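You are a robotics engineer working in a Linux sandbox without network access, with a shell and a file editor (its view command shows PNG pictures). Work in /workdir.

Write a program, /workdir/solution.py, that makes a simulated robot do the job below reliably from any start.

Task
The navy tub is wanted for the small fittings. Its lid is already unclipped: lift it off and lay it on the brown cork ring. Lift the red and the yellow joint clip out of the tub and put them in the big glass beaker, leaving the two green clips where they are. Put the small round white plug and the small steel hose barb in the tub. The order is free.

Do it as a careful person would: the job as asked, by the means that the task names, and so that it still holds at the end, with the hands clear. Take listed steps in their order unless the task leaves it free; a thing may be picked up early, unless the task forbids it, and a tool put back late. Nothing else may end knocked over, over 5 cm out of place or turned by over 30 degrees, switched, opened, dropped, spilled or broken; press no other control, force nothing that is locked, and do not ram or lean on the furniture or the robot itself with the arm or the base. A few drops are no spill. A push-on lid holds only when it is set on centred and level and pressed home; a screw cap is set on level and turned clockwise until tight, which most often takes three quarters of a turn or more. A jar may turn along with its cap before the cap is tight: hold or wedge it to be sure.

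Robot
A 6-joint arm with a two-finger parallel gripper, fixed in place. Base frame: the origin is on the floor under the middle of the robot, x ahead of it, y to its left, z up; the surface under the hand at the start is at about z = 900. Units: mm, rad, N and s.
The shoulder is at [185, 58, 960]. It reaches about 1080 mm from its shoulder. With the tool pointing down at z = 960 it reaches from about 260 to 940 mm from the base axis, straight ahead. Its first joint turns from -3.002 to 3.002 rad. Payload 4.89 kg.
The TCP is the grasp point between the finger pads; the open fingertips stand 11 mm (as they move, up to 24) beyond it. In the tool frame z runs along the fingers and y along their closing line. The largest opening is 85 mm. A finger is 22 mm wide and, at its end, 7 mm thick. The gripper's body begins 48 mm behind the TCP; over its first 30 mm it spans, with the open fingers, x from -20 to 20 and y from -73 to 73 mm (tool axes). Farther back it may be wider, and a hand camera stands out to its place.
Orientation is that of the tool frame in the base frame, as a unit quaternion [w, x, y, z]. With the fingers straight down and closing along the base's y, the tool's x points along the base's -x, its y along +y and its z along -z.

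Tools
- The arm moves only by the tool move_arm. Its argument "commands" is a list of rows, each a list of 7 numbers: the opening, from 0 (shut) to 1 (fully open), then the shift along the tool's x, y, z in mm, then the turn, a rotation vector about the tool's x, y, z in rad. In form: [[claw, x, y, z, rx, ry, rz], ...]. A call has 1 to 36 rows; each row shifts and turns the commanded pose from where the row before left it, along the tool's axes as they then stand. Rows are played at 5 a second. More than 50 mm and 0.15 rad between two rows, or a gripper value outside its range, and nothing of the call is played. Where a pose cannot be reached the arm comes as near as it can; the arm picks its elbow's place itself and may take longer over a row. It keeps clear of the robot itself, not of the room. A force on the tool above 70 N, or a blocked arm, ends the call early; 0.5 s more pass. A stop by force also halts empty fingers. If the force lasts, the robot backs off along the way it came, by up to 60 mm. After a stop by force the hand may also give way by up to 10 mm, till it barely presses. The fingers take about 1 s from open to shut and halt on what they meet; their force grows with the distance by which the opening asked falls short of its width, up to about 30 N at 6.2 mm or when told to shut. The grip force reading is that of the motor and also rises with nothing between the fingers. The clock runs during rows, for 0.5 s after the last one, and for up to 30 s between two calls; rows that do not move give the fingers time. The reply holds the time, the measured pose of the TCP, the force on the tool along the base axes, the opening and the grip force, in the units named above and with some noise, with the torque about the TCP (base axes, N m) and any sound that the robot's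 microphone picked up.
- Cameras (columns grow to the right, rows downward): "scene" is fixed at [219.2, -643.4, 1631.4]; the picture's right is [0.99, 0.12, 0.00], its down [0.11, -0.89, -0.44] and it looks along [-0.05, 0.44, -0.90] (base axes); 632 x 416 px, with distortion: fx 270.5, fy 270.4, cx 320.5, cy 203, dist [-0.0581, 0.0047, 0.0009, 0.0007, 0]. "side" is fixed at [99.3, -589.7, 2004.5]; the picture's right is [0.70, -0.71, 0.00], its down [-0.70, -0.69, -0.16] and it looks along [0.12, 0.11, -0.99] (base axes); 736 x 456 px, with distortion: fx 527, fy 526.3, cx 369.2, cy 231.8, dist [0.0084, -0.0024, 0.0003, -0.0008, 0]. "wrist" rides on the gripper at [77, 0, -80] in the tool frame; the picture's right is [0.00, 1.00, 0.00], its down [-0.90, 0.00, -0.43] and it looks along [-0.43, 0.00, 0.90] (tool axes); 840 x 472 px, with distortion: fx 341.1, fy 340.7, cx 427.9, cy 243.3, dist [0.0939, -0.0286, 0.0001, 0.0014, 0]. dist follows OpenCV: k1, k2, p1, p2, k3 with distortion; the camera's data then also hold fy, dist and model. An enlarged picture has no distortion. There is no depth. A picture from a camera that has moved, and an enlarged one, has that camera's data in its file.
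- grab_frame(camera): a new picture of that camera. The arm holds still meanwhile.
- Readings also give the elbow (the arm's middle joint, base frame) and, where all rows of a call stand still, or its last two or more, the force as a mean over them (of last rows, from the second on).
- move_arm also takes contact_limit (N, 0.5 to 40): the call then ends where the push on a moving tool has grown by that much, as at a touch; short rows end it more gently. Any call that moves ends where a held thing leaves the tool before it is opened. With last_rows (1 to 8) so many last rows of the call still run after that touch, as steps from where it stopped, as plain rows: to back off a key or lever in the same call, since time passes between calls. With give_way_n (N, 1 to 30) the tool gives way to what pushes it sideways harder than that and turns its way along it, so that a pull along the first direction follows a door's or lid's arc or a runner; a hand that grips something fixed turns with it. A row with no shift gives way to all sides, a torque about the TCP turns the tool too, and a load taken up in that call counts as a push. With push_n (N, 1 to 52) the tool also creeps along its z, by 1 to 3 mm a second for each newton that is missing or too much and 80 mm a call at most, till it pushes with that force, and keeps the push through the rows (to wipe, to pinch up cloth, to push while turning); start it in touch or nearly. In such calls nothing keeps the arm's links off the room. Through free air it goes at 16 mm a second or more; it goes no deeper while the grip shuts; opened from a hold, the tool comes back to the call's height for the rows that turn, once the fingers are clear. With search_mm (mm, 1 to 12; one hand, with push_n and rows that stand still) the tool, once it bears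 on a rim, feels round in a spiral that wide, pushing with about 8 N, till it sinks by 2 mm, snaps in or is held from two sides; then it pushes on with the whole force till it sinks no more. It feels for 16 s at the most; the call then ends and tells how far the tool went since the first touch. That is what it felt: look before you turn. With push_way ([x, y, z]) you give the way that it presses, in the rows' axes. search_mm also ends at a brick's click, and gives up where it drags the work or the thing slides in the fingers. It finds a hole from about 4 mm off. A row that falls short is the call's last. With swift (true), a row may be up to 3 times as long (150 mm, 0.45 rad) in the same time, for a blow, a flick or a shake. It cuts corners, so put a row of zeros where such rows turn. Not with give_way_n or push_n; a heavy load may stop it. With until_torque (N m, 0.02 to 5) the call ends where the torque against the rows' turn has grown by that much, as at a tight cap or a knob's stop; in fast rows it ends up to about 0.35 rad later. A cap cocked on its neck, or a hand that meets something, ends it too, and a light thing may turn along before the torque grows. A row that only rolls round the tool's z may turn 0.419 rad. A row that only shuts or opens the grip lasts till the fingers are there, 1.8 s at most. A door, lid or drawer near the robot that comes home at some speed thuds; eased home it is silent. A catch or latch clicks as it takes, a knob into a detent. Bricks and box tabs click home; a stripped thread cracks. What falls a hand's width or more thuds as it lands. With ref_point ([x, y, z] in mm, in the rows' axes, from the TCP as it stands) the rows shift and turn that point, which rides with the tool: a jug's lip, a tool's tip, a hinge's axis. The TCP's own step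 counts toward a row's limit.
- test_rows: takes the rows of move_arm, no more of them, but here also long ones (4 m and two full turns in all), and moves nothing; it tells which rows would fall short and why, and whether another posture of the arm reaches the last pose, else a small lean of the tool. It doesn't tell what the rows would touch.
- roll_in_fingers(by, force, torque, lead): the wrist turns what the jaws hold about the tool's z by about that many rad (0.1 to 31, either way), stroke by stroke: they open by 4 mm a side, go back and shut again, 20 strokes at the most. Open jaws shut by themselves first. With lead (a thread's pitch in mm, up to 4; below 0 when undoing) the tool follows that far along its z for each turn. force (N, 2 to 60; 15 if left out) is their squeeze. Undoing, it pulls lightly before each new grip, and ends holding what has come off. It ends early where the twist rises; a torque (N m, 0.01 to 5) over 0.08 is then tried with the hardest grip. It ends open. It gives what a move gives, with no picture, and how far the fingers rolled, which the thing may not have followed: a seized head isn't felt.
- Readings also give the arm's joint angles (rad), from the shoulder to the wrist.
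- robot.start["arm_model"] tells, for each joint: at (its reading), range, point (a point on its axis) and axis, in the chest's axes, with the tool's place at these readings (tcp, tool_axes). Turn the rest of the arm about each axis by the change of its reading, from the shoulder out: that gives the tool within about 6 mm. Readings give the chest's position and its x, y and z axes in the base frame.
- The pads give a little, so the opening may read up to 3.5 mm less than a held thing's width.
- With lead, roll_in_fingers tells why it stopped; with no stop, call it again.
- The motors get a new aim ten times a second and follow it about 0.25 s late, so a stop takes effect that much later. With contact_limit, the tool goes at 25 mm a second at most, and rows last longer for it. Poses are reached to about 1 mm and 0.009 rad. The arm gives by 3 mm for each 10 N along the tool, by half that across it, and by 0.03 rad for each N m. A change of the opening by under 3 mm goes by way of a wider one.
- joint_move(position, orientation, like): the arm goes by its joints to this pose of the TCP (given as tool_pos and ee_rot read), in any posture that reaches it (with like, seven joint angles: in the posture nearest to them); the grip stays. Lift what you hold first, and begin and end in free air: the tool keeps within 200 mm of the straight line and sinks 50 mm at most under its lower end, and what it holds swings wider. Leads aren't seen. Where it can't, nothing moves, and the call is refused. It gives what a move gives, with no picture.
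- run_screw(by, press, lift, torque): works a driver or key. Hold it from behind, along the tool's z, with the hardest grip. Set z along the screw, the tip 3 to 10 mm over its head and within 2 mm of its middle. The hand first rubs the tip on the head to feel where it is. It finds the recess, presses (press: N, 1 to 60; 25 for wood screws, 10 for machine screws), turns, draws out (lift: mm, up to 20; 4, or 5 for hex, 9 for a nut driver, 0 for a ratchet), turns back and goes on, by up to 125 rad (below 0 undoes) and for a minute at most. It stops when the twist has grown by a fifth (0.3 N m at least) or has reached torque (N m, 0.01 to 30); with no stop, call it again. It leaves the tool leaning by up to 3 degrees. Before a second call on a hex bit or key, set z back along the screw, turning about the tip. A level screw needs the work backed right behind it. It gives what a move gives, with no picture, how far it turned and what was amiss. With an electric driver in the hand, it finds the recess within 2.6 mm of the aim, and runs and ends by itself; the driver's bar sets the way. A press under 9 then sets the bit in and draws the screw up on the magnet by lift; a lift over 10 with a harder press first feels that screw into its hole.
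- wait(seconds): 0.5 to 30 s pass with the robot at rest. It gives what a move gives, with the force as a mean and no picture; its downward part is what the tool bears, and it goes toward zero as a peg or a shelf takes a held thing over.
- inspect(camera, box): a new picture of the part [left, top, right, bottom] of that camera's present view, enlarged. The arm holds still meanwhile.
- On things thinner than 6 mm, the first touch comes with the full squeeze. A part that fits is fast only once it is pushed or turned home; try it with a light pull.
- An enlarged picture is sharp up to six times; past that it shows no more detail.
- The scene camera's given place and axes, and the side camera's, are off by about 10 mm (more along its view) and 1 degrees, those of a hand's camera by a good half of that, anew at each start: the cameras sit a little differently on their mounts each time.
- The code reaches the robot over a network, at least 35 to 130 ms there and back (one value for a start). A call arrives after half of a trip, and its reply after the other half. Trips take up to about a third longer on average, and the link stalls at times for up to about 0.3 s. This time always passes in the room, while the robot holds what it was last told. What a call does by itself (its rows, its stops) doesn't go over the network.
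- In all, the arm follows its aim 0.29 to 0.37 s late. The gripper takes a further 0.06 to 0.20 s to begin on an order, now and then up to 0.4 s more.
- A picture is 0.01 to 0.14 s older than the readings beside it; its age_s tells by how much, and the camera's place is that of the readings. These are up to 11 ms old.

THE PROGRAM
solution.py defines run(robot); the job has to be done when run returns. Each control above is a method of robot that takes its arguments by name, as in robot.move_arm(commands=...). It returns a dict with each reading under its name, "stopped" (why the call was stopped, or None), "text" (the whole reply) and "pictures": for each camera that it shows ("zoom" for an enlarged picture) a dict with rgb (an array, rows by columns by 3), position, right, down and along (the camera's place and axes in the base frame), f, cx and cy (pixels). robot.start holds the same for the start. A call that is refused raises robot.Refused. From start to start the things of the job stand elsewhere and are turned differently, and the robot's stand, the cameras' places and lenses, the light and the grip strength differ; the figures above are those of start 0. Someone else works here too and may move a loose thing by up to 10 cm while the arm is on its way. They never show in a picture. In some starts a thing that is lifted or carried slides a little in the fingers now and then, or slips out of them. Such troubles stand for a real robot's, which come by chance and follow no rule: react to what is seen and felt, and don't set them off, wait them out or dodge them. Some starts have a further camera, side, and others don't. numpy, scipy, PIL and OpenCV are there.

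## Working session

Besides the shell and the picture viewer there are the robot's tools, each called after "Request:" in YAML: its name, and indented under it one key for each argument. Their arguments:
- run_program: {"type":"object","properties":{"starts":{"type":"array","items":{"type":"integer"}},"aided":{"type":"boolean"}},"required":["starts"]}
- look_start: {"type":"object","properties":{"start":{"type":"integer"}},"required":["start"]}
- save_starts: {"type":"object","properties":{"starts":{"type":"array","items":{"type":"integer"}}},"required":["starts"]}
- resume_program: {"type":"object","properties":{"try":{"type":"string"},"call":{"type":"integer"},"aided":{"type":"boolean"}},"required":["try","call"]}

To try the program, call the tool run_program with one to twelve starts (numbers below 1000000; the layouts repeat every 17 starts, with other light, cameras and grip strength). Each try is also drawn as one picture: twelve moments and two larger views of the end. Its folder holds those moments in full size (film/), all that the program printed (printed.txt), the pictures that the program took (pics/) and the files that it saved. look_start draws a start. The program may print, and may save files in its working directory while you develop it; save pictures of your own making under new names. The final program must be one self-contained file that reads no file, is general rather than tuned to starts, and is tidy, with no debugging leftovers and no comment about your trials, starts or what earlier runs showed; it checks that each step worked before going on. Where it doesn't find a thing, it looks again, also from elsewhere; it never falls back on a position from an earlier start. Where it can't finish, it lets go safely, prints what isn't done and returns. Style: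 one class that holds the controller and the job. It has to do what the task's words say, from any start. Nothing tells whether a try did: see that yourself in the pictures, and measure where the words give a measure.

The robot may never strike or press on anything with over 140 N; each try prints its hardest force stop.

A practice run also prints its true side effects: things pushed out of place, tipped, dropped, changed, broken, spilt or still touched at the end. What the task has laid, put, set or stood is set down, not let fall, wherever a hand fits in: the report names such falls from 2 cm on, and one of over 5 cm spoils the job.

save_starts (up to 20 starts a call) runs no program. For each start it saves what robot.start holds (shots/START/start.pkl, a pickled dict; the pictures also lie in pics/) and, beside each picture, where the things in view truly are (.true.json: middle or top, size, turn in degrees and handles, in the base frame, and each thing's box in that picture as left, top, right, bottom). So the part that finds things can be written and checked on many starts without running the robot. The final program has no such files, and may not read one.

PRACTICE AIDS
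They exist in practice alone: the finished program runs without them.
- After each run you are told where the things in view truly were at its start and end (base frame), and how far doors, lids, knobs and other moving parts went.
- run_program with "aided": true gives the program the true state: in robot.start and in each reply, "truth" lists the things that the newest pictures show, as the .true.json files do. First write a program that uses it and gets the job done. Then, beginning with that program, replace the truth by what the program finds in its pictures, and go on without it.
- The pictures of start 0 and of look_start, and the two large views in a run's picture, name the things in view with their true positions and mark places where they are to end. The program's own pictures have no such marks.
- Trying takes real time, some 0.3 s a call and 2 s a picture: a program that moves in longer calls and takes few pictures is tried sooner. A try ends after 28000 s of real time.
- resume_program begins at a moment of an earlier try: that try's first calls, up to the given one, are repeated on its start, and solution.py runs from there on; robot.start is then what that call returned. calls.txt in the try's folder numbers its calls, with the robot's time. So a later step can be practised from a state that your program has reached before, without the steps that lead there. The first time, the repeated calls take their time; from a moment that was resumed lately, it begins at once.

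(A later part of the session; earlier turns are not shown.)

Request:
run_program:
  starts: [2006,2007,2008,2009,2010,2011,2012,2013,2014,2015,2016,2017]

```text
start 2006: the program ran to its end; ended at 224 s after 118 calls; force stops 0; side effects: none; picture: runs/029_start2006/film.png
truly, at the start (base frame, mm): navy tub lid middle [597.0, -618.0, 943.0], turned -135.0 degrees; cork ring middle [506.0, -481.0, 915.0], turned -70.0 degrees; big beaker middle [19.0, -651.0, 960.0], turned 29.0 degrees; white blanking plug middle [91.0, -479.0, 910.0], turned -92.0 degrees; navy clip tub middle [613.0, -631.0, 920.0], turned -132.0 degrees; steel hose barb middle [252.0, -423.0, 913.0], turned -101.0 degrees; joint clamp lock screw middle [219.0, -873.0, 1134.0], turned to 0.0 degrees (shut 0.0, open 180.0); black joint clamp middle [241.0, -863.0, 1133.0], turned to 0.0 degrees (shut 0.0, open 100.0)
truly, at the end (base frame, mm): navy tub lid middle [507.0, -481.0, 933.0], turned -135.0 degrees; cork ring middle [506.0, -481.0, 915.0], turned -70.0 degrees; joint clip middle [12.0, -634.0, 916.0], turned 26.0 degrees; big beaker middle [19.0, -651.0, 960.0], turned 29.0 degrees; joint clip middle [11.0, -663.0, 913.0], turned -169.0 degrees; white blanking plug middle [582.0, -603.0, 914.0], turned -56.0 degrees; navy clip tub middle [613.0, -631.0, 920.0], turned -132.0 degrees; steel hose barb middle [614.0, -632.0, 917.0], turned -88.0 degrees; marker pen middle [580.0, -325.0, 909.0], turned -110.0 degrees; yellow vent valve middle [713.0, -355.0, 1259.0], turned to 0.0 degrees (shut 0.0, open 90.0)
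truly, parts that move: joint clamp lock screw turns from 0 (shut) to 180 (open) degrees: 0 at the start, 0 to 0 on the way, 0 at the end; black joint clamp turns from 0 (shut) to 100 (open) degrees: 0 at the start, 0 to 0 on the way, 0 at the end; yellow vent valve turns from 0 (shut) to 90 (open) degrees: 0 at the start, 0 to 0 on the way, 0 at the end; red vacuum valve turns from 0 (shut) to 90 (open) degrees: 0 at the start, 0 to 0 on the way, 0 at the end; stirrer dial turns from 0 (shut) to 270 (open) degrees: 0 at the start, 0 to 0 on the way, 0 at the end; hose flange clamp wing nut turns from 0 (shut) to 180 (open) degrees: -0 at the start, -0 to -0 on the way, -0 at the end; mantle heat switch turns from 0 (shut) to 24 (open) degrees: -0 at the start, -0 to -0 on the way, -0 at the end
The job is done.

start 2007: the program ran to its end; ended at 218 s after 118 calls; force stops 0; side effects: none; picture: runs/029_start2007/film.png
truly, at the start (base frame, mm): navy tub lid middle [561.0, -582.0, 943.0], turned -135.0 degrees; cork ring middle [463.0, -418.0, 915.0], turned 54.0 degrees; big beaker middle [133.0, -523.0, 960.0], turned -43.0 degrees; white blanking plug middle [371.0, -243.0, 910.0], turned 172.0 degrees; navy clip tub middle [578.0, -596.0, 920.0], turned -132.0 degrees; steel hose barb middle [270.0, -409.0, 913.0], turned 71.0 degrees; joint clamp lock screw middle [184.0, -838.0, 1134.0], turned to 0.0 degrees (shut 0.0, open 180.0); black joint clamp middle [205.0, -828.0, 1133.0], turned to 0.0 degrees (shut 0.0, open 100.0); hose flange clamp wing nut middle [220.0, -763.0, 1460.0], turned to -0.0 degrees (shut 0.0, open 180.0); receiving flask middle [229.0, -856.0, 1059.0], turned -135.0 degrees
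truly, at the end (base frame, mm): navy tub lid middle [461.0, -419.0, 933.0], turned -135.0 degrees; cork ring middle [463.0, -418.0, 915.0], turned 54.0 degrees; joint clip middle [142.0, -508.0, 918.0], turned 16.0 degrees; big beaker middle [133.0, -523.0, 960.0], turned -43.0 degrees; joint clip middle [126.0, -543.0, 913.0], turned 73.0 degrees; white blanking plug middle [574.0, -540.0, 914.0], turned 162.0 degrees; navy clip tub middle [578.0, -596.0, 920.0], turned -132.0 degrees; steel hose barb middle [577.0, -597.0, 917.0], turned 69.0 degrees; marker pen middle [545.0, -290.0, 909.0], turned -110.0 degrees; yellow vent valve middle [677.0, -320.0, 1259.0], turned to 0.0 degrees (shut 0.0, open 90.0)
truly, parts that move: joint clamp lock screw turns from 0 (shut) to 180 (open) degrees: 0 at the start, 0 to 0 on the way, 0 at the end; black joint clamp turns from 0 (shut) to 100 (open) degrees: 0 at the start, 0 to 0 on the way, 0 at the end; hose flange clamp wing nut turns from 0 (shut) to 180 (open) degrees: -0 at the start, -0 to -0 on the way, -0 at the end; stirrer dial turns from 0 (shut) to 270 (open) degrees: 0 at the start, 0 to 0 on the way, 0 at the end; yellow vent valve turns from 0 (shut) to 90 (open) degrees: 0 at the start, 0 to 0 on the way, 0 at the end; red vacuum valve turns from 0 (shut) to 90 (open) degrees: 0 at the start, 0 to 0 on the way, 0 at the end; small flange clamp wing nut turns from 0 (shut) to 180 (open) degrees: -0 at the start, -0 to -0 on the way, -0 at the end; big flange clamp turns from 0 (shut) to 60 (open) degrees: -0 at the start, -0 to -0 on the way, -0 at the end
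The job is done.

start 2008: the program ran to its end; ended at 268 s after 138 calls; force stops 0; side effects: none; picture: runs/029_start2008/film.png
truly, at the start (base frame, mm): navy tub lid middle [809.0, -15.0, 943.0], turned -90.0 degrees; cork ring middle [564.0, -49.0, 915.0], turned 28.0 degrees; big beaker middle [369.0, -202.0, 960.0], turned -33.0 degrees; white blanking plug middle [360.0, -17.0, 910.0], turned 51.0 degrees; navy clip tub middle [830.0, -13.0, 920.0], turned -87.0 degrees; steel hose barb middle [328.0, -104.0, 913.0], turned -112.0 degrees; yellow vent valve middle [705.0, 253.0, 1259.0], turned to 0.0 degrees (shut 0.0, open 90.0)
truly, at the end (base frame, mm): navy tub lid middle [562.0, -51.0, 933.0], turned -105.0 degrees; cork ring middle [564.0, -49.0, 915.0], turned 28.0 degrees; joint clip middle [394.0, -201.0, 913.0], turned 15.0 degrees; big beaker middle [369.0, -202.0, 960.0], turned -33.0 degrees; joint clip middle [370.0, -186.0, 913.0], turned -50.0 degrees; white blanking plug middle [870.0, -22.0, 914.0], turned 79.0 degrees; navy clip tub middle [830.0, -13.0, 920.0], turned -87.0 degrees; steel hose barb middle [829.0, -14.0, 917.0], turned -115.0 degrees; marker pen middle [590.0, 180.0, 909.0], turned -65.0 degrees; yellow vent valve middle [705.0, 253.0, 1259.0], turned to 0.0 degrees (shut 0.0, open 90.0); joint clip middle [808.0, -74.0, 913.0], turned 120.0 degrees
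truly, parts that move: yellow vent valve turns from 0 (shut) to 90 (open) degrees: 0 at the start, 0 to 0 on the way, 0 at the end; red vacuum valve turns from 0 (shut) to 90 (open) degrees: 0 at the start, 0 to 0 on the way, 0 at the end; black joint clamp turns from 0 (shut) to 100 (open) degrees: 0 at the start, 0 to 0 on the way, 0 at the end; joint clamp lock screw turns from 0 (shut) to 180 (open) degrees: 0 at the start, 0 to 0 on the way, 0 at the end; stirrer dial turns from 0 (shut) to 270 (open) degrees: 0 at the start, 0 to 0 on the way, 0 at the end; mantle heat switch turns from 0 (shut) to 24 (open) degrees: -0 at the start, -0 to -0 on the way, -0 at the end
Trouble: the plug is not in the fingers.
The job is done.

start 2009: the program ran to its end; ended at 233 s after 118 calls; force stops 0; side effects: none; picture: runs/029_start2009/film.png
truly, at the start (base frame, mm): navy tub lid middle [561.0, -653.0, 943.0], turned -135.0 degrees; cork ring middle [333.0, -641.0, 915.0], turned 18.0 degrees; big beaker middle [128.0, -538.0, 960.0], turned -33.0 degrees; white blanking plug middle [221.0, -292.0, 910.0], turned -75.0 degrees; navy clip tub middle [578.0, -667.0, 920.0], turned -132.0 degrees; steel hose barb middle [396.0, -386.0, 913.0], turned -44.0 degrees
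truly, at the end (base frame, mm): navy tub lid middle [332.0, -641.0, 933.0], turned -150.0 degrees; cork ring middle [333.0, -641.0, 915.0], turned 18.0 degrees; joint clip middle [114.0, -523.0, 916.0], turned 128.0 degrees; big beaker middle [128.0, -538.0, 960.0], turned -33.0 degrees; joint clip middle [120.0, -531.0, 914.0], turned -88.0 degrees; white blanking plug middle [572.0, -726.0, 914.0], turned -66.0 degrees; navy clip tub middle [578.0, -667.0, 920.0], turned -132.0 degrees; steel hose barb middle [580.0, -669.0, 917.0], turned -53.0 degrees; marker pen middle [545.0, -361.0, 909.0], turned -110.0 degrees; yellow vent valve middle [677.0, -390.0, 1259.0], turned to 0.0 degrees (shut 0.0, open 90.0)
truly, parts that move: yellow vent valve turns from 0 (shut) to 90 (open) degrees: 0 at the start, 0 to 0 on the way, 0 at the end; red vacuum valve turns from 0 (shut) to 90 (open) degrees: 0 at the start, 0 to 0 on the way, 0 at the end; stirrer dial turns from 0 (shut) to 270 (open) degrees: 0 at the start, 0 to 0 on the way, 0 at the end; hose flange clamp wing nut turns from 0 (shut) to 180 (open) degrees: -0 at the start, -0 to -0 on the way, -0 at the end; mantle heat switch turns from 0 (shut) to 24 (open) degrees: -0 at the start, -0 to -0 on the way, -0 at the end; black joint clamp turns from 0 (shut) to 100 (open) degrees: 0 at the start, 0 to 0 on the way, 0 at the end; joint clamp lock screw turns from 0 (shut) to 180 (open) degrees: 0 at the start, 0 to 0 on the way, 0 at the end
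The job is done.

start 2010: the program ran to its end; ended at 227 s after 120 calls; force stops 0; side effects: none; picture: runs/029_start2010/film.png
truly, at the start (base frame, mm): navy tub lid middle [597.0, -618.0, 943.0], turned -135.0 degrees; cork ring middle [423.0, -499.0, 915.0], turned 38.0 degrees; big beaker middle [135.0, -487.0, 960.0], turned -108.0 degrees; white blanking plug middle [277.0, -334.0, 910.0], turned -178.0 degrees; navy clip tub middle [613.0, -631.0, 920.0], turned -132.0 degrees; steel hose barb middle [293.0, -219.0, 913.0], turned -3.0 degrees; yellow vent valve middle [713.0, -355.0, 1259.0], turned to 0.0 degrees (shut 0.0, open 90.0); marker pen middle [580.0, -325.0, 909.0], turned -110.0 degrees
truly, at the end (base frame, mm): navy tub lid middle [422.0, -498.0, 933.0], turned -134.0 degrees; cork ring middle [423.0, -499.0, 915.0], turned 38.0 degrees; joint clip middle [112.0, -485.0, 916.0], turned -175.0 degrees; big beaker middle [135.0, -487.0, 960.0], turned -108.0 degrees; joint clip middle [124.0, -486.0, 914.0], turned -105.0 degrees; white blanking plug middle [589.0, -596.0, 914.0], turned -167.0 degrees; navy clip tub middle [613.0, -631.0, 920.0], turned -132.0 degrees; steel hose barb middle [614.0, -635.0, 917.0], turned 11.0 degrees; marker pen middle [580.0, -325.0, 909.0], turned -110.0 degrees; yellow vent valve middle [713.0, -355.0, 1259.0], turned to 0.0 degrees (shut 0.0, open 90.0)
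truly, parts that move: yellow vent valve turns from 0 (shut) to 90 (open) degrees: 0 at the start, 0 to 0 on the way, 0 at the end; red vacuum valve turns from 0 (shut) to 90 (open) degrees: 0 at the start, 0 to 0 on the way, 0 at the end; black joint clamp turns from 0 (shut) to 100 (open) degrees: 0 at the start, 0 to 0 on the way, 0 at the end; joint clamp lock screw turns from 0 (shut) to 180 (open) degrees: 0 at the start, 0 to 0 on the way, 0 at the end; stirrer dial turns from 0 (shut) to 270 (open) degrees: 0 at the start, 0 to 0 on the way, 0 at the end; hose flange clamp wing nut turns from 0 (shut) to 180 (open) degrees: -0 at the start, -0 to -0 on the way, -0 at the end; small flange clamp wing nut turns from 0 (shut) to 180 (open) degrees: -0 at the start, -0 to -0 on the way, -0 at the end; big flange clamp turns from 0 (shut) to 60 (open) degrees: -0 at the start, -0 to -0 on the way, -0 at the end
The job is done.

start 2011: the program ran to its end; ended at 224 s after 120 calls; force stops 0; side effects: none; picture: runs/029_start2011/film.png
truly, at the start (base frame, mm): navy tub lid middle [597.0, -618.0, 943.0], turned -135.0 degrees; cork ring middle [346.0, -472.0, 915.0], turned -156.0 degrees; big beaker middle [137.0, -647.0, 960.0], turned -129.0 degrees; white blanking plug middle [272.0, -208.0, 910.0], turned 62.0 degrees; navy clip tub middle [613.0, -631.0, 920.0], turned -132.0 degrees; steel hose barb middle [422.0, -248.0, 913.0], turned 20.0 degrees; yellow vent valve middle [713.0, -355.0, 1259.0], turned to 0.0 degrees (shut 0.0, open 90.0)
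truly, at the end (base frame, mm): navy tub lid middle [344.0, -474.0, 933.0], turned -146.0 degrees; cork ring middle [346.0, -472.0, 915.0], turned -156.0 degrees; joint clip middle [131.0, -645.0, 918.0], turned -43.0 degrees; big beaker middle [137.0, -647.0, 960.0], turned -129.0 degrees; joint clip middle [134.0, -649.0, 938.0], turned -99.0 degrees; white blanking plug middle [627.0, -672.0, 914.0], turned 58.0 degrees; navy clip tub middle [614.0, -632.0, 920.0], turned -132.0 degrees; steel hose barb middle [612.0, -632.0, 917.0], turned 14.0 degrees; marker pen middle [580.0, -325.0, 909.0], turned -110.0 degrees; yellow vent valve middle [713.0, -355.0, 1259.0], turned to 0.0 degrees (shut 0.0, open 90.0)
truly, parts that move: yellow vent valve turns from 0 (shut) to 90 (open) degrees: 0 at the start, 0 to 0 on the way, 0 at the end; red vacuum valve turns from 0 (shut) to 90 (open) degrees: 0 at the start, 0 to 0 on the way, 0 at the end; black joint clamp turns from 0 (shut) to 100 (open) degrees: 0 at the start, 0 to 0 on the way, 0 at the end; joint clamp lock screw turns from 0 (shut) to 180 (open) degrees: 0 at the start, 0 to 0 on the way, 0 at the end; stirrer dial turns from 0 (shut) to 270 (open) degrees: 0 at the start, 0 to 0 on the way, 0 at the end; mantle heat switch turns from 0 (shut) to 24 (open) degrees: -0 at the start, -0 to -0 on the way, -0 at the end; pump switch turns from 0 (shut) to 24 (open) degrees: -0 at the start, -0 to -0 on the way, -0 at the end
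The job is done.

start 2012: the program ran to its end; ended at 218 s after 118 calls; force stops 0; side effects: none; picture: runs/029_start2012/film.png
truly, at the start (base frame, mm): navy tub lid middle [597.0, -618.0, 943.0], turned -135.0 degrees; cork ring middle [504.0, -514.0, 915.0], turned 45.0 degrees; big beaker middle [287.0, -518.0, 960.0], turned 80.0 degrees; white blanking plug middle [351.0, -421.0, 910.0], turned 23.0 degrees; navy clip tub middle [613.0, -631.0, 920.0], turned -132.0 degrees; steel hose barb middle [417.0, -284.0, 913.0], turned 48.0 degrees; hose flange clamp wing nut middle [255.0, -798.0, 1460.0], turned to -0.0 degrees (shut 0.0, open 180.0); black joint clamp middle [241.0, -863.0, 1133.0], turned to 0.0 degrees (shut 0.0, open 100.0)
truly, at the end (base frame, mm): navy tub lid middle [500.0, -507.0, 933.0], turned -137.0 degrees; cork ring middle [504.0, -514.0, 915.0], turned 45.0 degrees; joint clip middle [294.0, -519.0, 916.0], turned 98.0 degrees; big beaker middle [287.0, -518.0, 960.0], turned 80.0 degrees; joint clip middle [300.0, -533.0, 914.0], turned -95.0 degrees; white blanking plug middle [598.0, -688.0, 914.0], turned 45.0 degrees; navy clip tub middle [614.0, -632.0, 920.0], turned -132.0 degrees; steel hose barb middle [616.0, -631.0, 917.0], turned 37.0 degrees; marker pen middle [580.0, -325.0, 909.0], turned -110.0 degrees; yellow vent valve middle [713.0, -355.0, 1259.0], turned to 0.0 degrees (shut 0.0, open 90.0)
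truly, parts that move: hose flange clamp wing nut turns from 0 (shut) to 180 (open) degrees: -0 at the start, -0 to -0 on the way, -0 at the end; black joint clamp turns from 0 (shut) to 100 (open) degrees: 0 at the start, 0 to 0 on the way, 0 at the end; joint clamp lock screw turns from 0 (shut) to 180 (open) degrees: 0 at the start, 0 to 0 on the way, 0 at the end; yellow vent valve turns from 0 (shut) to 90 (open) degrees: 0 at the start, 0 to 0 on the way, 0 at the end; red vacuum valve turns from 0 (shut) to 90 (open) degrees: 0 at the start, 0 to 0 on the way, 0 at the end; stirrer dial turns from 0 (shut) to 270 (open) degrees: 0 at the start, 0 to 0 on the way, 0 at the end; big flange clamp turns from 0 (shut) to 60 (open) degrees: -0 at the start, -0 to -0 on the way, -0 at the end; mantle heat switch turns from 0 (shut) to 24 (open) degrees: -0 at the start, -0 to -0 on the way, -0 at the end
The job is done.

start 2013: the program ran to its end; ended at 232 s after 121 calls; force stops 0; side effects: none; picture: runs/029_start2013/film.png
truly, at the start (base frame, mm): navy tub lid middle [597.0, -618.0, 943.0], turned -135.0 degrees; cork ring middle [309.0, -433.0, 915.0], turned -20.0 degrees; big beaker middle [-1.0, -597.0, 960.0], turned -90.0 degrees; white blanking plug middle [405.0, -332.0, 910.0], turned 24.0 degrees; navy clip tub middle [613.0, -631.0, 920.0], turned -132.0 degrees; steel hose barb middle [443.0, -356.0, 913.0], turned -51.0 degrees
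truly, at the end (base frame, mm): navy tub lid middle [308.0, -432.0, 933.0], turned 160.0 degrees; cork ring middle [309.0, -433.0, 915.0], turned -20.0 degrees; joint clip middle [-20.0, -609.0, 913.0], turned -43.0 degrees; big beaker middle [-1.0, -597.0, 960.0], turned -90.0 degrees; joint clip middle [8.0, -578.0, 913.0], turned 115.0 degrees; white blanking plug middle [590.0, -595.0, 914.0], turned 18.0 degrees; navy clip tub middle [613.0, -631.0, 920.0], turned -132.0 degrees; steel hose barb middle [616.0, -633.0, 917.0], turned -39.0 degrees; marker pen middle [580.0, -325.0, 909.0], turned -110.0 degrees; yellow vent valve middle [713.0, -355.0, 1259.0], turned to 0.0 degrees (shut 0.0, open 90.0)
truly, parts that move: yellow vent valve turns from 0 (shut) to 90 (open) degrees: 0 at the start, 0 to 0 on the way, 0 at the end; red vacuum valve turns from 0 (shut) to 90 (open) degrees: 0 at the start, 0 to 0 on the way, 0 at the end; black joint clamp turns from 0 (shut) to 100 (open) degrees: 0 at the start, 0 to 0 on the way, 0 at the end; joint clamp lock screw turns from 0 (shut) to 180 (open) degrees: 0 at the start, 0 to 0 on the way, 0 at the end; stirrer dial turns from 0 (shut) to 270 (open) degrees: 0 at the start, 0 to 0 on the way, 0 at the end; hose flange clamp wing nut turns from 0 (shut) to 180 (open) degrees: -0 at the start, -0 to -0 on the way, -0 at the end; small flange clamp wing nut turns from 0 (shut) to 180 (open) degrees: -0 at the start, -0 to -0 on the way, -0 at the end; big flange clamp turns from 0 (shut) to 60 (open) degrees: -0 at the start, -0 to -0 on the way, -0 at the end
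The job is done.

start 2014: the program ran to its end; ended at 229 s after 117 calls; force stops 0; side effects: none; picture: runs/029_start2014/film.png
truly, at the start (base frame, mm): navy tub lid middle [809.0, -15.0, 943.0], turned -90.0 degrees; cork ring middle [615.0, -186.0, 915.0], turned -6.0 degrees; big beaker middle [394.0, -299.0, 960.0], turned 51.0 degrees; white blanking plug middle [512.0, -93.0, 910.0], turned -20.0 degrees; navy clip tub middle [830.0, -13.0, 920.0], turned -87.0 degrees; steel hose barb middle [336.0, -60.0, 913.0], turned -121.0 degrees; yellow vent valve middle [705.0, 253.0, 1259.0], turned to 0.0 degrees (shut 0.0, open 90.0); red vacuum valve middle [756.0, 300.0, 1268.0], turned to 0.0 degrees (shut 0.0, open 90.0)
truly, at the end (base frame, mm): navy tub lid middle [614.0, -189.0, 933.0], turned -111.0 degrees; cork ring middle [615.0, -186.0, 915.0], turned -6.0 degrees; joint clip middle [387.0, -280.0, 916.0], turned 164.0 degrees; big beaker middle [394.0, -299.0, 960.0], turned 51.0 degrees; joint clip middle [405.0, -312.0, 913.0], turned 92.0 degrees; white blanking plug middle [868.0, -21.0, 914.0], turned -10.0 degrees; navy clip tub middle [830.0, -13.0, 920.0], turned -87.0 degrees; steel hose barb middle [829.0, -15.0, 917.0], turned -122.0 degrees; yellow vent valve middle [705.0, 253.0, 1259.0], turned to 0.0 degrees (shut 0.0, open 90.0); marker pen middle [590.0, 180.0, 909.0], turned -65.0 degrees; joint clip middle [808.0, -74.0, 913.0], turned 120.0 degrees
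truly, parts that move: yellow vent valve turns from 0 (shut) to 90 (open) degrees: 0 at the start, 0 to 0 on the way, 0 at the end; red vacuum valve turns from 0 (shut) to 90 (open) degrees: 0 at the start, 0 to 0 on the way, 0 at the end; black joint clamp turns from 0 (shut) to 100 (open) degrees: 0 at the start, 0 to 0 on the way, 0 at the end; joint clamp lock screw turns from 0 (shut) to 180 (open) degrees: 0 at the start, 0 to 0 on the way, 0 at the end; stirrer dial turns from 0 (shut) to 270 (open) degrees: 0 at the start, 0 to 0 on the way, 0 at the end; hose flange clamp wing nut turns from 0 (shut) to 180 (open) degrees: -0 at the start, -0 to -0 on the way, -0 at the end; small flange clamp wing nut turns from 0 (shut) to 180 (open) degrees: -0 at the start, -0 to -0 on the way, -0 at the end; big flange clamp turns from 0 (shut) to 60 (open) degrees: -0 at the start, -0 to -0 on the way, -0 at the end
The job is done.

start 2015: the program ran to its end; ended at 228 s after 117 calls; force stops 0; side effects: none; picture: runs/029_start2015/film.png
truly, at the start (base frame, mm): navy tub lid middle [632.0, -653.0, 943.0], turned -135.0 degrees; cork ring middle [416.0, -335.0, 915.0], turned 177.0 degrees; big beaker middle [140.0, -729.0, 960.0], turned 124.0 degrees; white blanking plug middle [155.0, -455.0, 910.0], turned 117.0 degrees; navy clip tub middle [649.0, -667.0, 920.0], turned -132.0 degrees; steel hose barb middle [209.0, -346.0, 913.0], turned -30.0 degrees
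truly, at the end (base frame, mm): navy tub lid middle [415.0, -334.0, 933.0], turned -145.0 degrees; cork ring middle [416.0, -335.0, 915.0], turned 177.0 degrees; joint clip middle [150.0, -710.0, 913.0], turned -101.0 degrees; big beaker middle [140.0, -729.0, 960.0], turned 124.0 degrees; joint clip middle [133.0, -746.0, 913.0], turned 99.0 degrees; white blanking plug middle [656.0, -604.0, 914.0], turned 149.0 degrees; navy clip tub middle [649.0, -667.0, 920.0], turned -132.0 degrees; steel hose barb middle [652.0, -669.0, 917.0], turned -9.0 degrees; marker pen middle [615.0, -361.0, 909.0], turned -110.0 degrees
truly, parts that move: black joint clamp turns from 0 (shut) to 100 (open) degrees: 0 at the start, 0 to 0 on the way, 0 at the end; joint clamp lock screw turns from 0 (shut) to 180 (open) degrees: 0 at the start, 0 to 0 on the way, 0 at the end; stirrer dial turns from 0 (shut) to 270 (open) degrees: 0 at the start, 0 to 0 on the way, 0 at the end; hose flange clamp wing nut turns from 0 (shut) to 180 (open) degrees: -0 at the start, -0 to -0 on the way, -0 at the end; mantle heat switch turns from 0 (shut) to 24 (open) degrees: -0 at the start, -0 to -0 on the way, -0 at the end
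The job is done.

start 2016: the program ran to its end; ended at 269 s after 138 calls; force stops 0; side effects: none; picture: runs/029_start2016/film.png
truly, at the start (base frame, mm): navy tub lid middle [859.0, 35.0, 943.0], turned -90.0 degrees; cork ring middle [668.0, -33.0, 915.0], turned -115.0 degrees; big beaker middle [378.0, -226.0, 960.0], turned 125.0 degrees; white blanking plug middle [359.0, -19.0, 910.0], turned -19.0 degrees; navy clip tub middle [880.0, 37.0, 920.0], turned -87.0 degrees; steel hose barb middle [447.0, 19.0, 913.0], turned -162.0 degrees; yellow vent valve middle [755.0, 303.0, 1259.0], turned to 0.0 degrees (shut 0.0, open 90.0)
truly, at the end (base frame, mm): navy tub lid middle [666.0, -35.0, 933.0], turned -89.0 degrees; cork ring middle [668.0, -33.0, 915.0], turned -115.0 degrees; joint clip middle [352.0, -225.0, 918.0], turned -73.0 degrees; big beaker middle [378.0, -226.0, 960.0], turned 125.0 degrees; joint clip middle [395.0, -220.0, 916.0], turned 14.0 degrees; white blanking plug middle [870.0, 46.0, 914.0], turned -12.0 degrees; navy clip tub middle [880.0, 37.0, 920.0], turned -87.0 degrees; steel hose barb middle [917.0, 0.0, 917.0], turned -129.0 degrees; marker pen middle [640.0, 230.0, 909.0], turned -65.0 degrees; yellow vent valve middle [755.0, 303.0, 1259.0], turned to 0.0 degrees (shut 0.0, open 90.0)
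truly, parts that move: yellow vent valve turns from 0 (shut) to 90 (open) degrees: 0 at the start, 0 to 0 on the way, 0 at the end; red vacuum valve turns from 0 (shut) to 90 (open) degrees: 0 at the start, 0 to 0 on the way, 0 at the end; black joint clamp turns from 0 (shut) to 100 (open) degrees: 0 at the start, 0 to 0 on the way, 0 at the end; joint clamp lock screw turns from 0 (shut) to 180 (open) degrees: 0 at the start, 0 to 0 on the way, 0 at the end; stirrer dial turns from 0 (shut) to 270 (open) degrees: 0 at the start, 0 to 0 on the way, 0 at the end; hose flange clamp wing nut turns from 0 (shut) to 180 (open) degrees: -0 at the start, -0 to -0 on the way, -0 at the end; small flange clamp wing nut turns from 0 (shut) to 180 (open) degrees: -0 at the start, -0 to -0 on the way, -0 at the end; big flange clamp turns from 0 (shut) to 60 (open) degrees: -0 at the start, -0 to -0 on the way, -0 at the end
Trouble: the barb is not in the fingers.
The job is done.

start 2017: the program ran to its end; ended at 222 s after 117 calls; force stops 0; side effects: none; picture: runs/029_start2017/film.png
truly, at the start (base frame, mm): navy tub lid middle [859.0, -65.0, 943.0], turned -90.0 degrees; cork ring middle [691.0, -214.0, 915.0], turned 115.0 degrees; big beaker middle [541.0, -398.0, 960.0], turned -17.0 degrees; white blanking plug middle [483.0, -270.0, 910.0], turned 117.0 degrees; navy clip tub middle [880.0, -63.0, 920.0], turned -87.0 degrees; steel hose barb middle [339.0, 36.0, 913.0], turned 164.0 degrees; yellow vent valve middle [755.0, 203.0, 1259.0], turned to 0.0 degrees (shut 0.0, open 90.0)
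truly, at the end (base frame, mm): navy tub lid middle [689.0, -217.0, 933.0], turned -90.0 degrees; cork ring middle [691.0, -214.0, 915.0], turned 115.0 degrees; big beaker middle [541.0, -398.0, 960.0], turned -17.0 degrees; white blanking plug middle [921.0, -83.0, 914.0], turned 146.0 degrees; navy clip tub middle [881.0, -63.0, 920.0], turned -87.0 degrees; steel hose barb middle [880.0, -62.0, 917.0], turned 176.0 degrees; marker pen middle [640.0, 130.0, 909.0], turned -65.0 degrees; yellow vent valve middle [755.0, 203.0, 1259.0], turned to 0.0 degrees (shut 0.0, open 90.0)
truly, parts that move: yellow vent valve turns from 0 (shut) to 90 (open) degrees: 0 at the start, 0 to 0 on the way, 0 at the end; red vacuum valve turns from 0 (shut) to 90 (open) degrees: 0 at the start, 0 to 0 on the way, 0 at the end; black joint clamp turns from 0 (shut) to 100 (open) degrees: 0 at the start, 0 to 0 on the way, 0 at the end; stirrer dial turns from 0 (shut) to 270 (open) degrees: 0 at the start, 0 to 0 on the way, 0 at the end; big flange clamp turns from 0 (shut) to 60 (open) degrees: -0 at the start, -0 to -0 on the way, -0 at the end; mantle heat switch turns from 0 (shut) to 24 (open) degrees: -0 at the start, -0 to -0 on the way, -0 at the end
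The job is done.
```

```bash
cd /workdir; md5sum solution.py dev/old/final_v2.py; ls -d runs/029_* | wc -l; python dev/endsheet2.py runs/029_*; grep -H Trouble runs/029_*/printed.txt
```

```text
02218383d82f62393a4e49cd33cd7dfa  solution.py
02218383d82f62393a4e49cd33cd7dfa  dev/old/final_v2.py
12
runs/029_start2008/printed.txt:Trouble: the plug is not in the fingers.
runs/029_start2016/printed.txt:Trouble: the barb is not in the fingers.
```

View /workdir/dev/t.png

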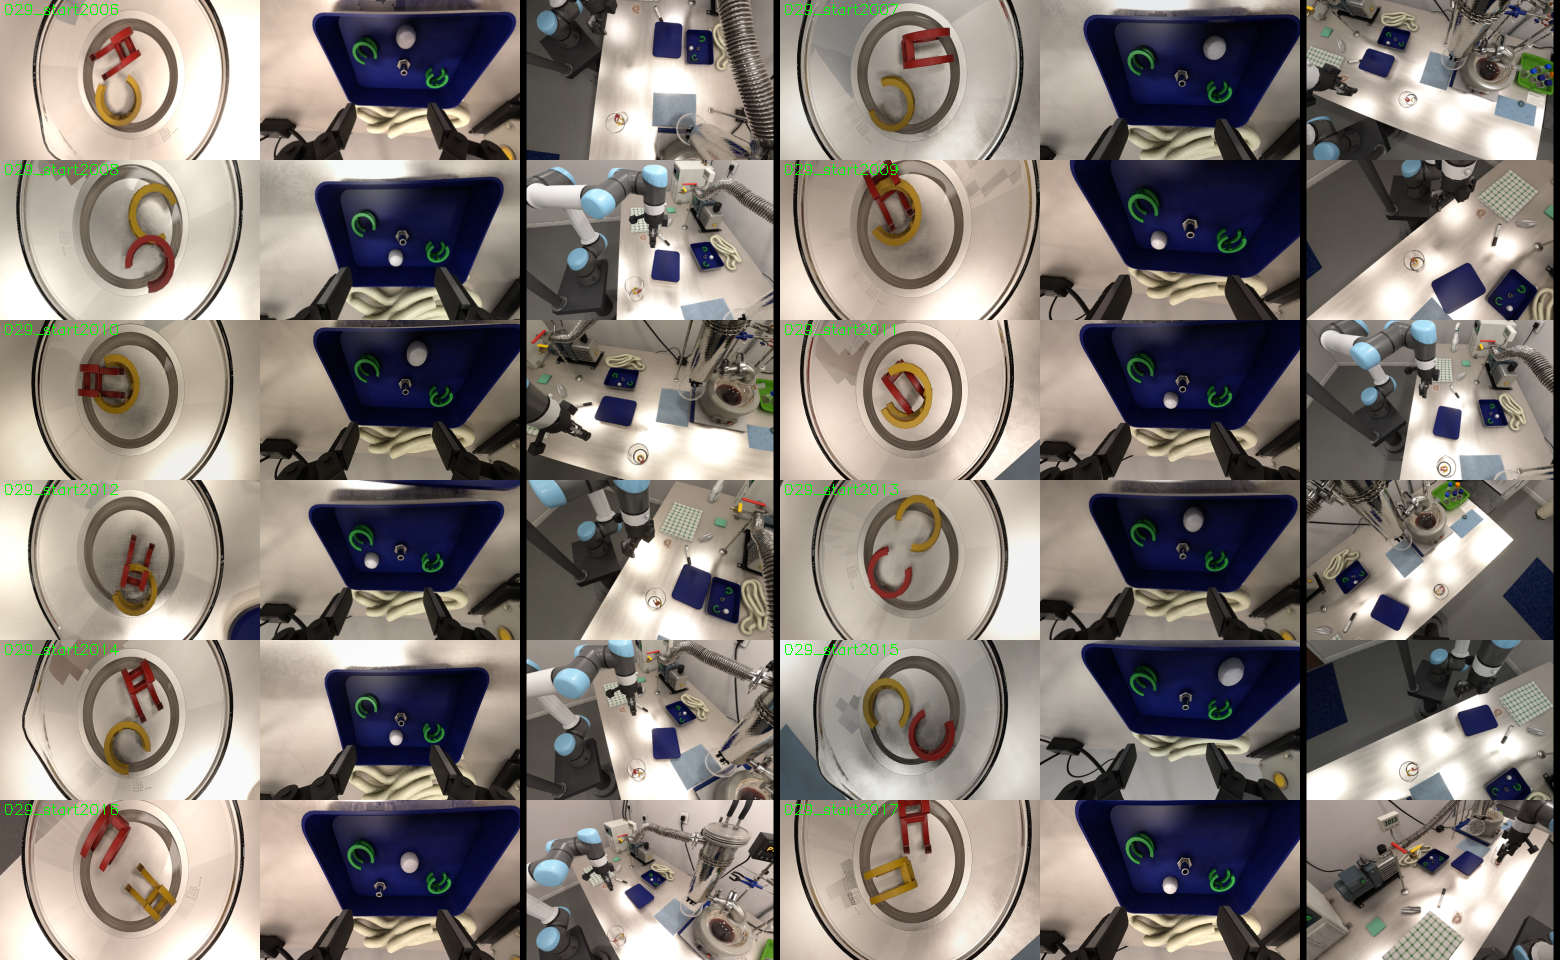

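```bash
cd /workdir && md5sum solution.py && wc -l solution.py && grep -n -i -E "truth|open\(|pickle|imwrite|np\.save" solution.py | head; ls runs | tail -3
```

```text
02218383d82f62393a4e49cd33cd7dfa  solution.py
1334 solution.py
029_start2015
029_start2016
029_start2017
```

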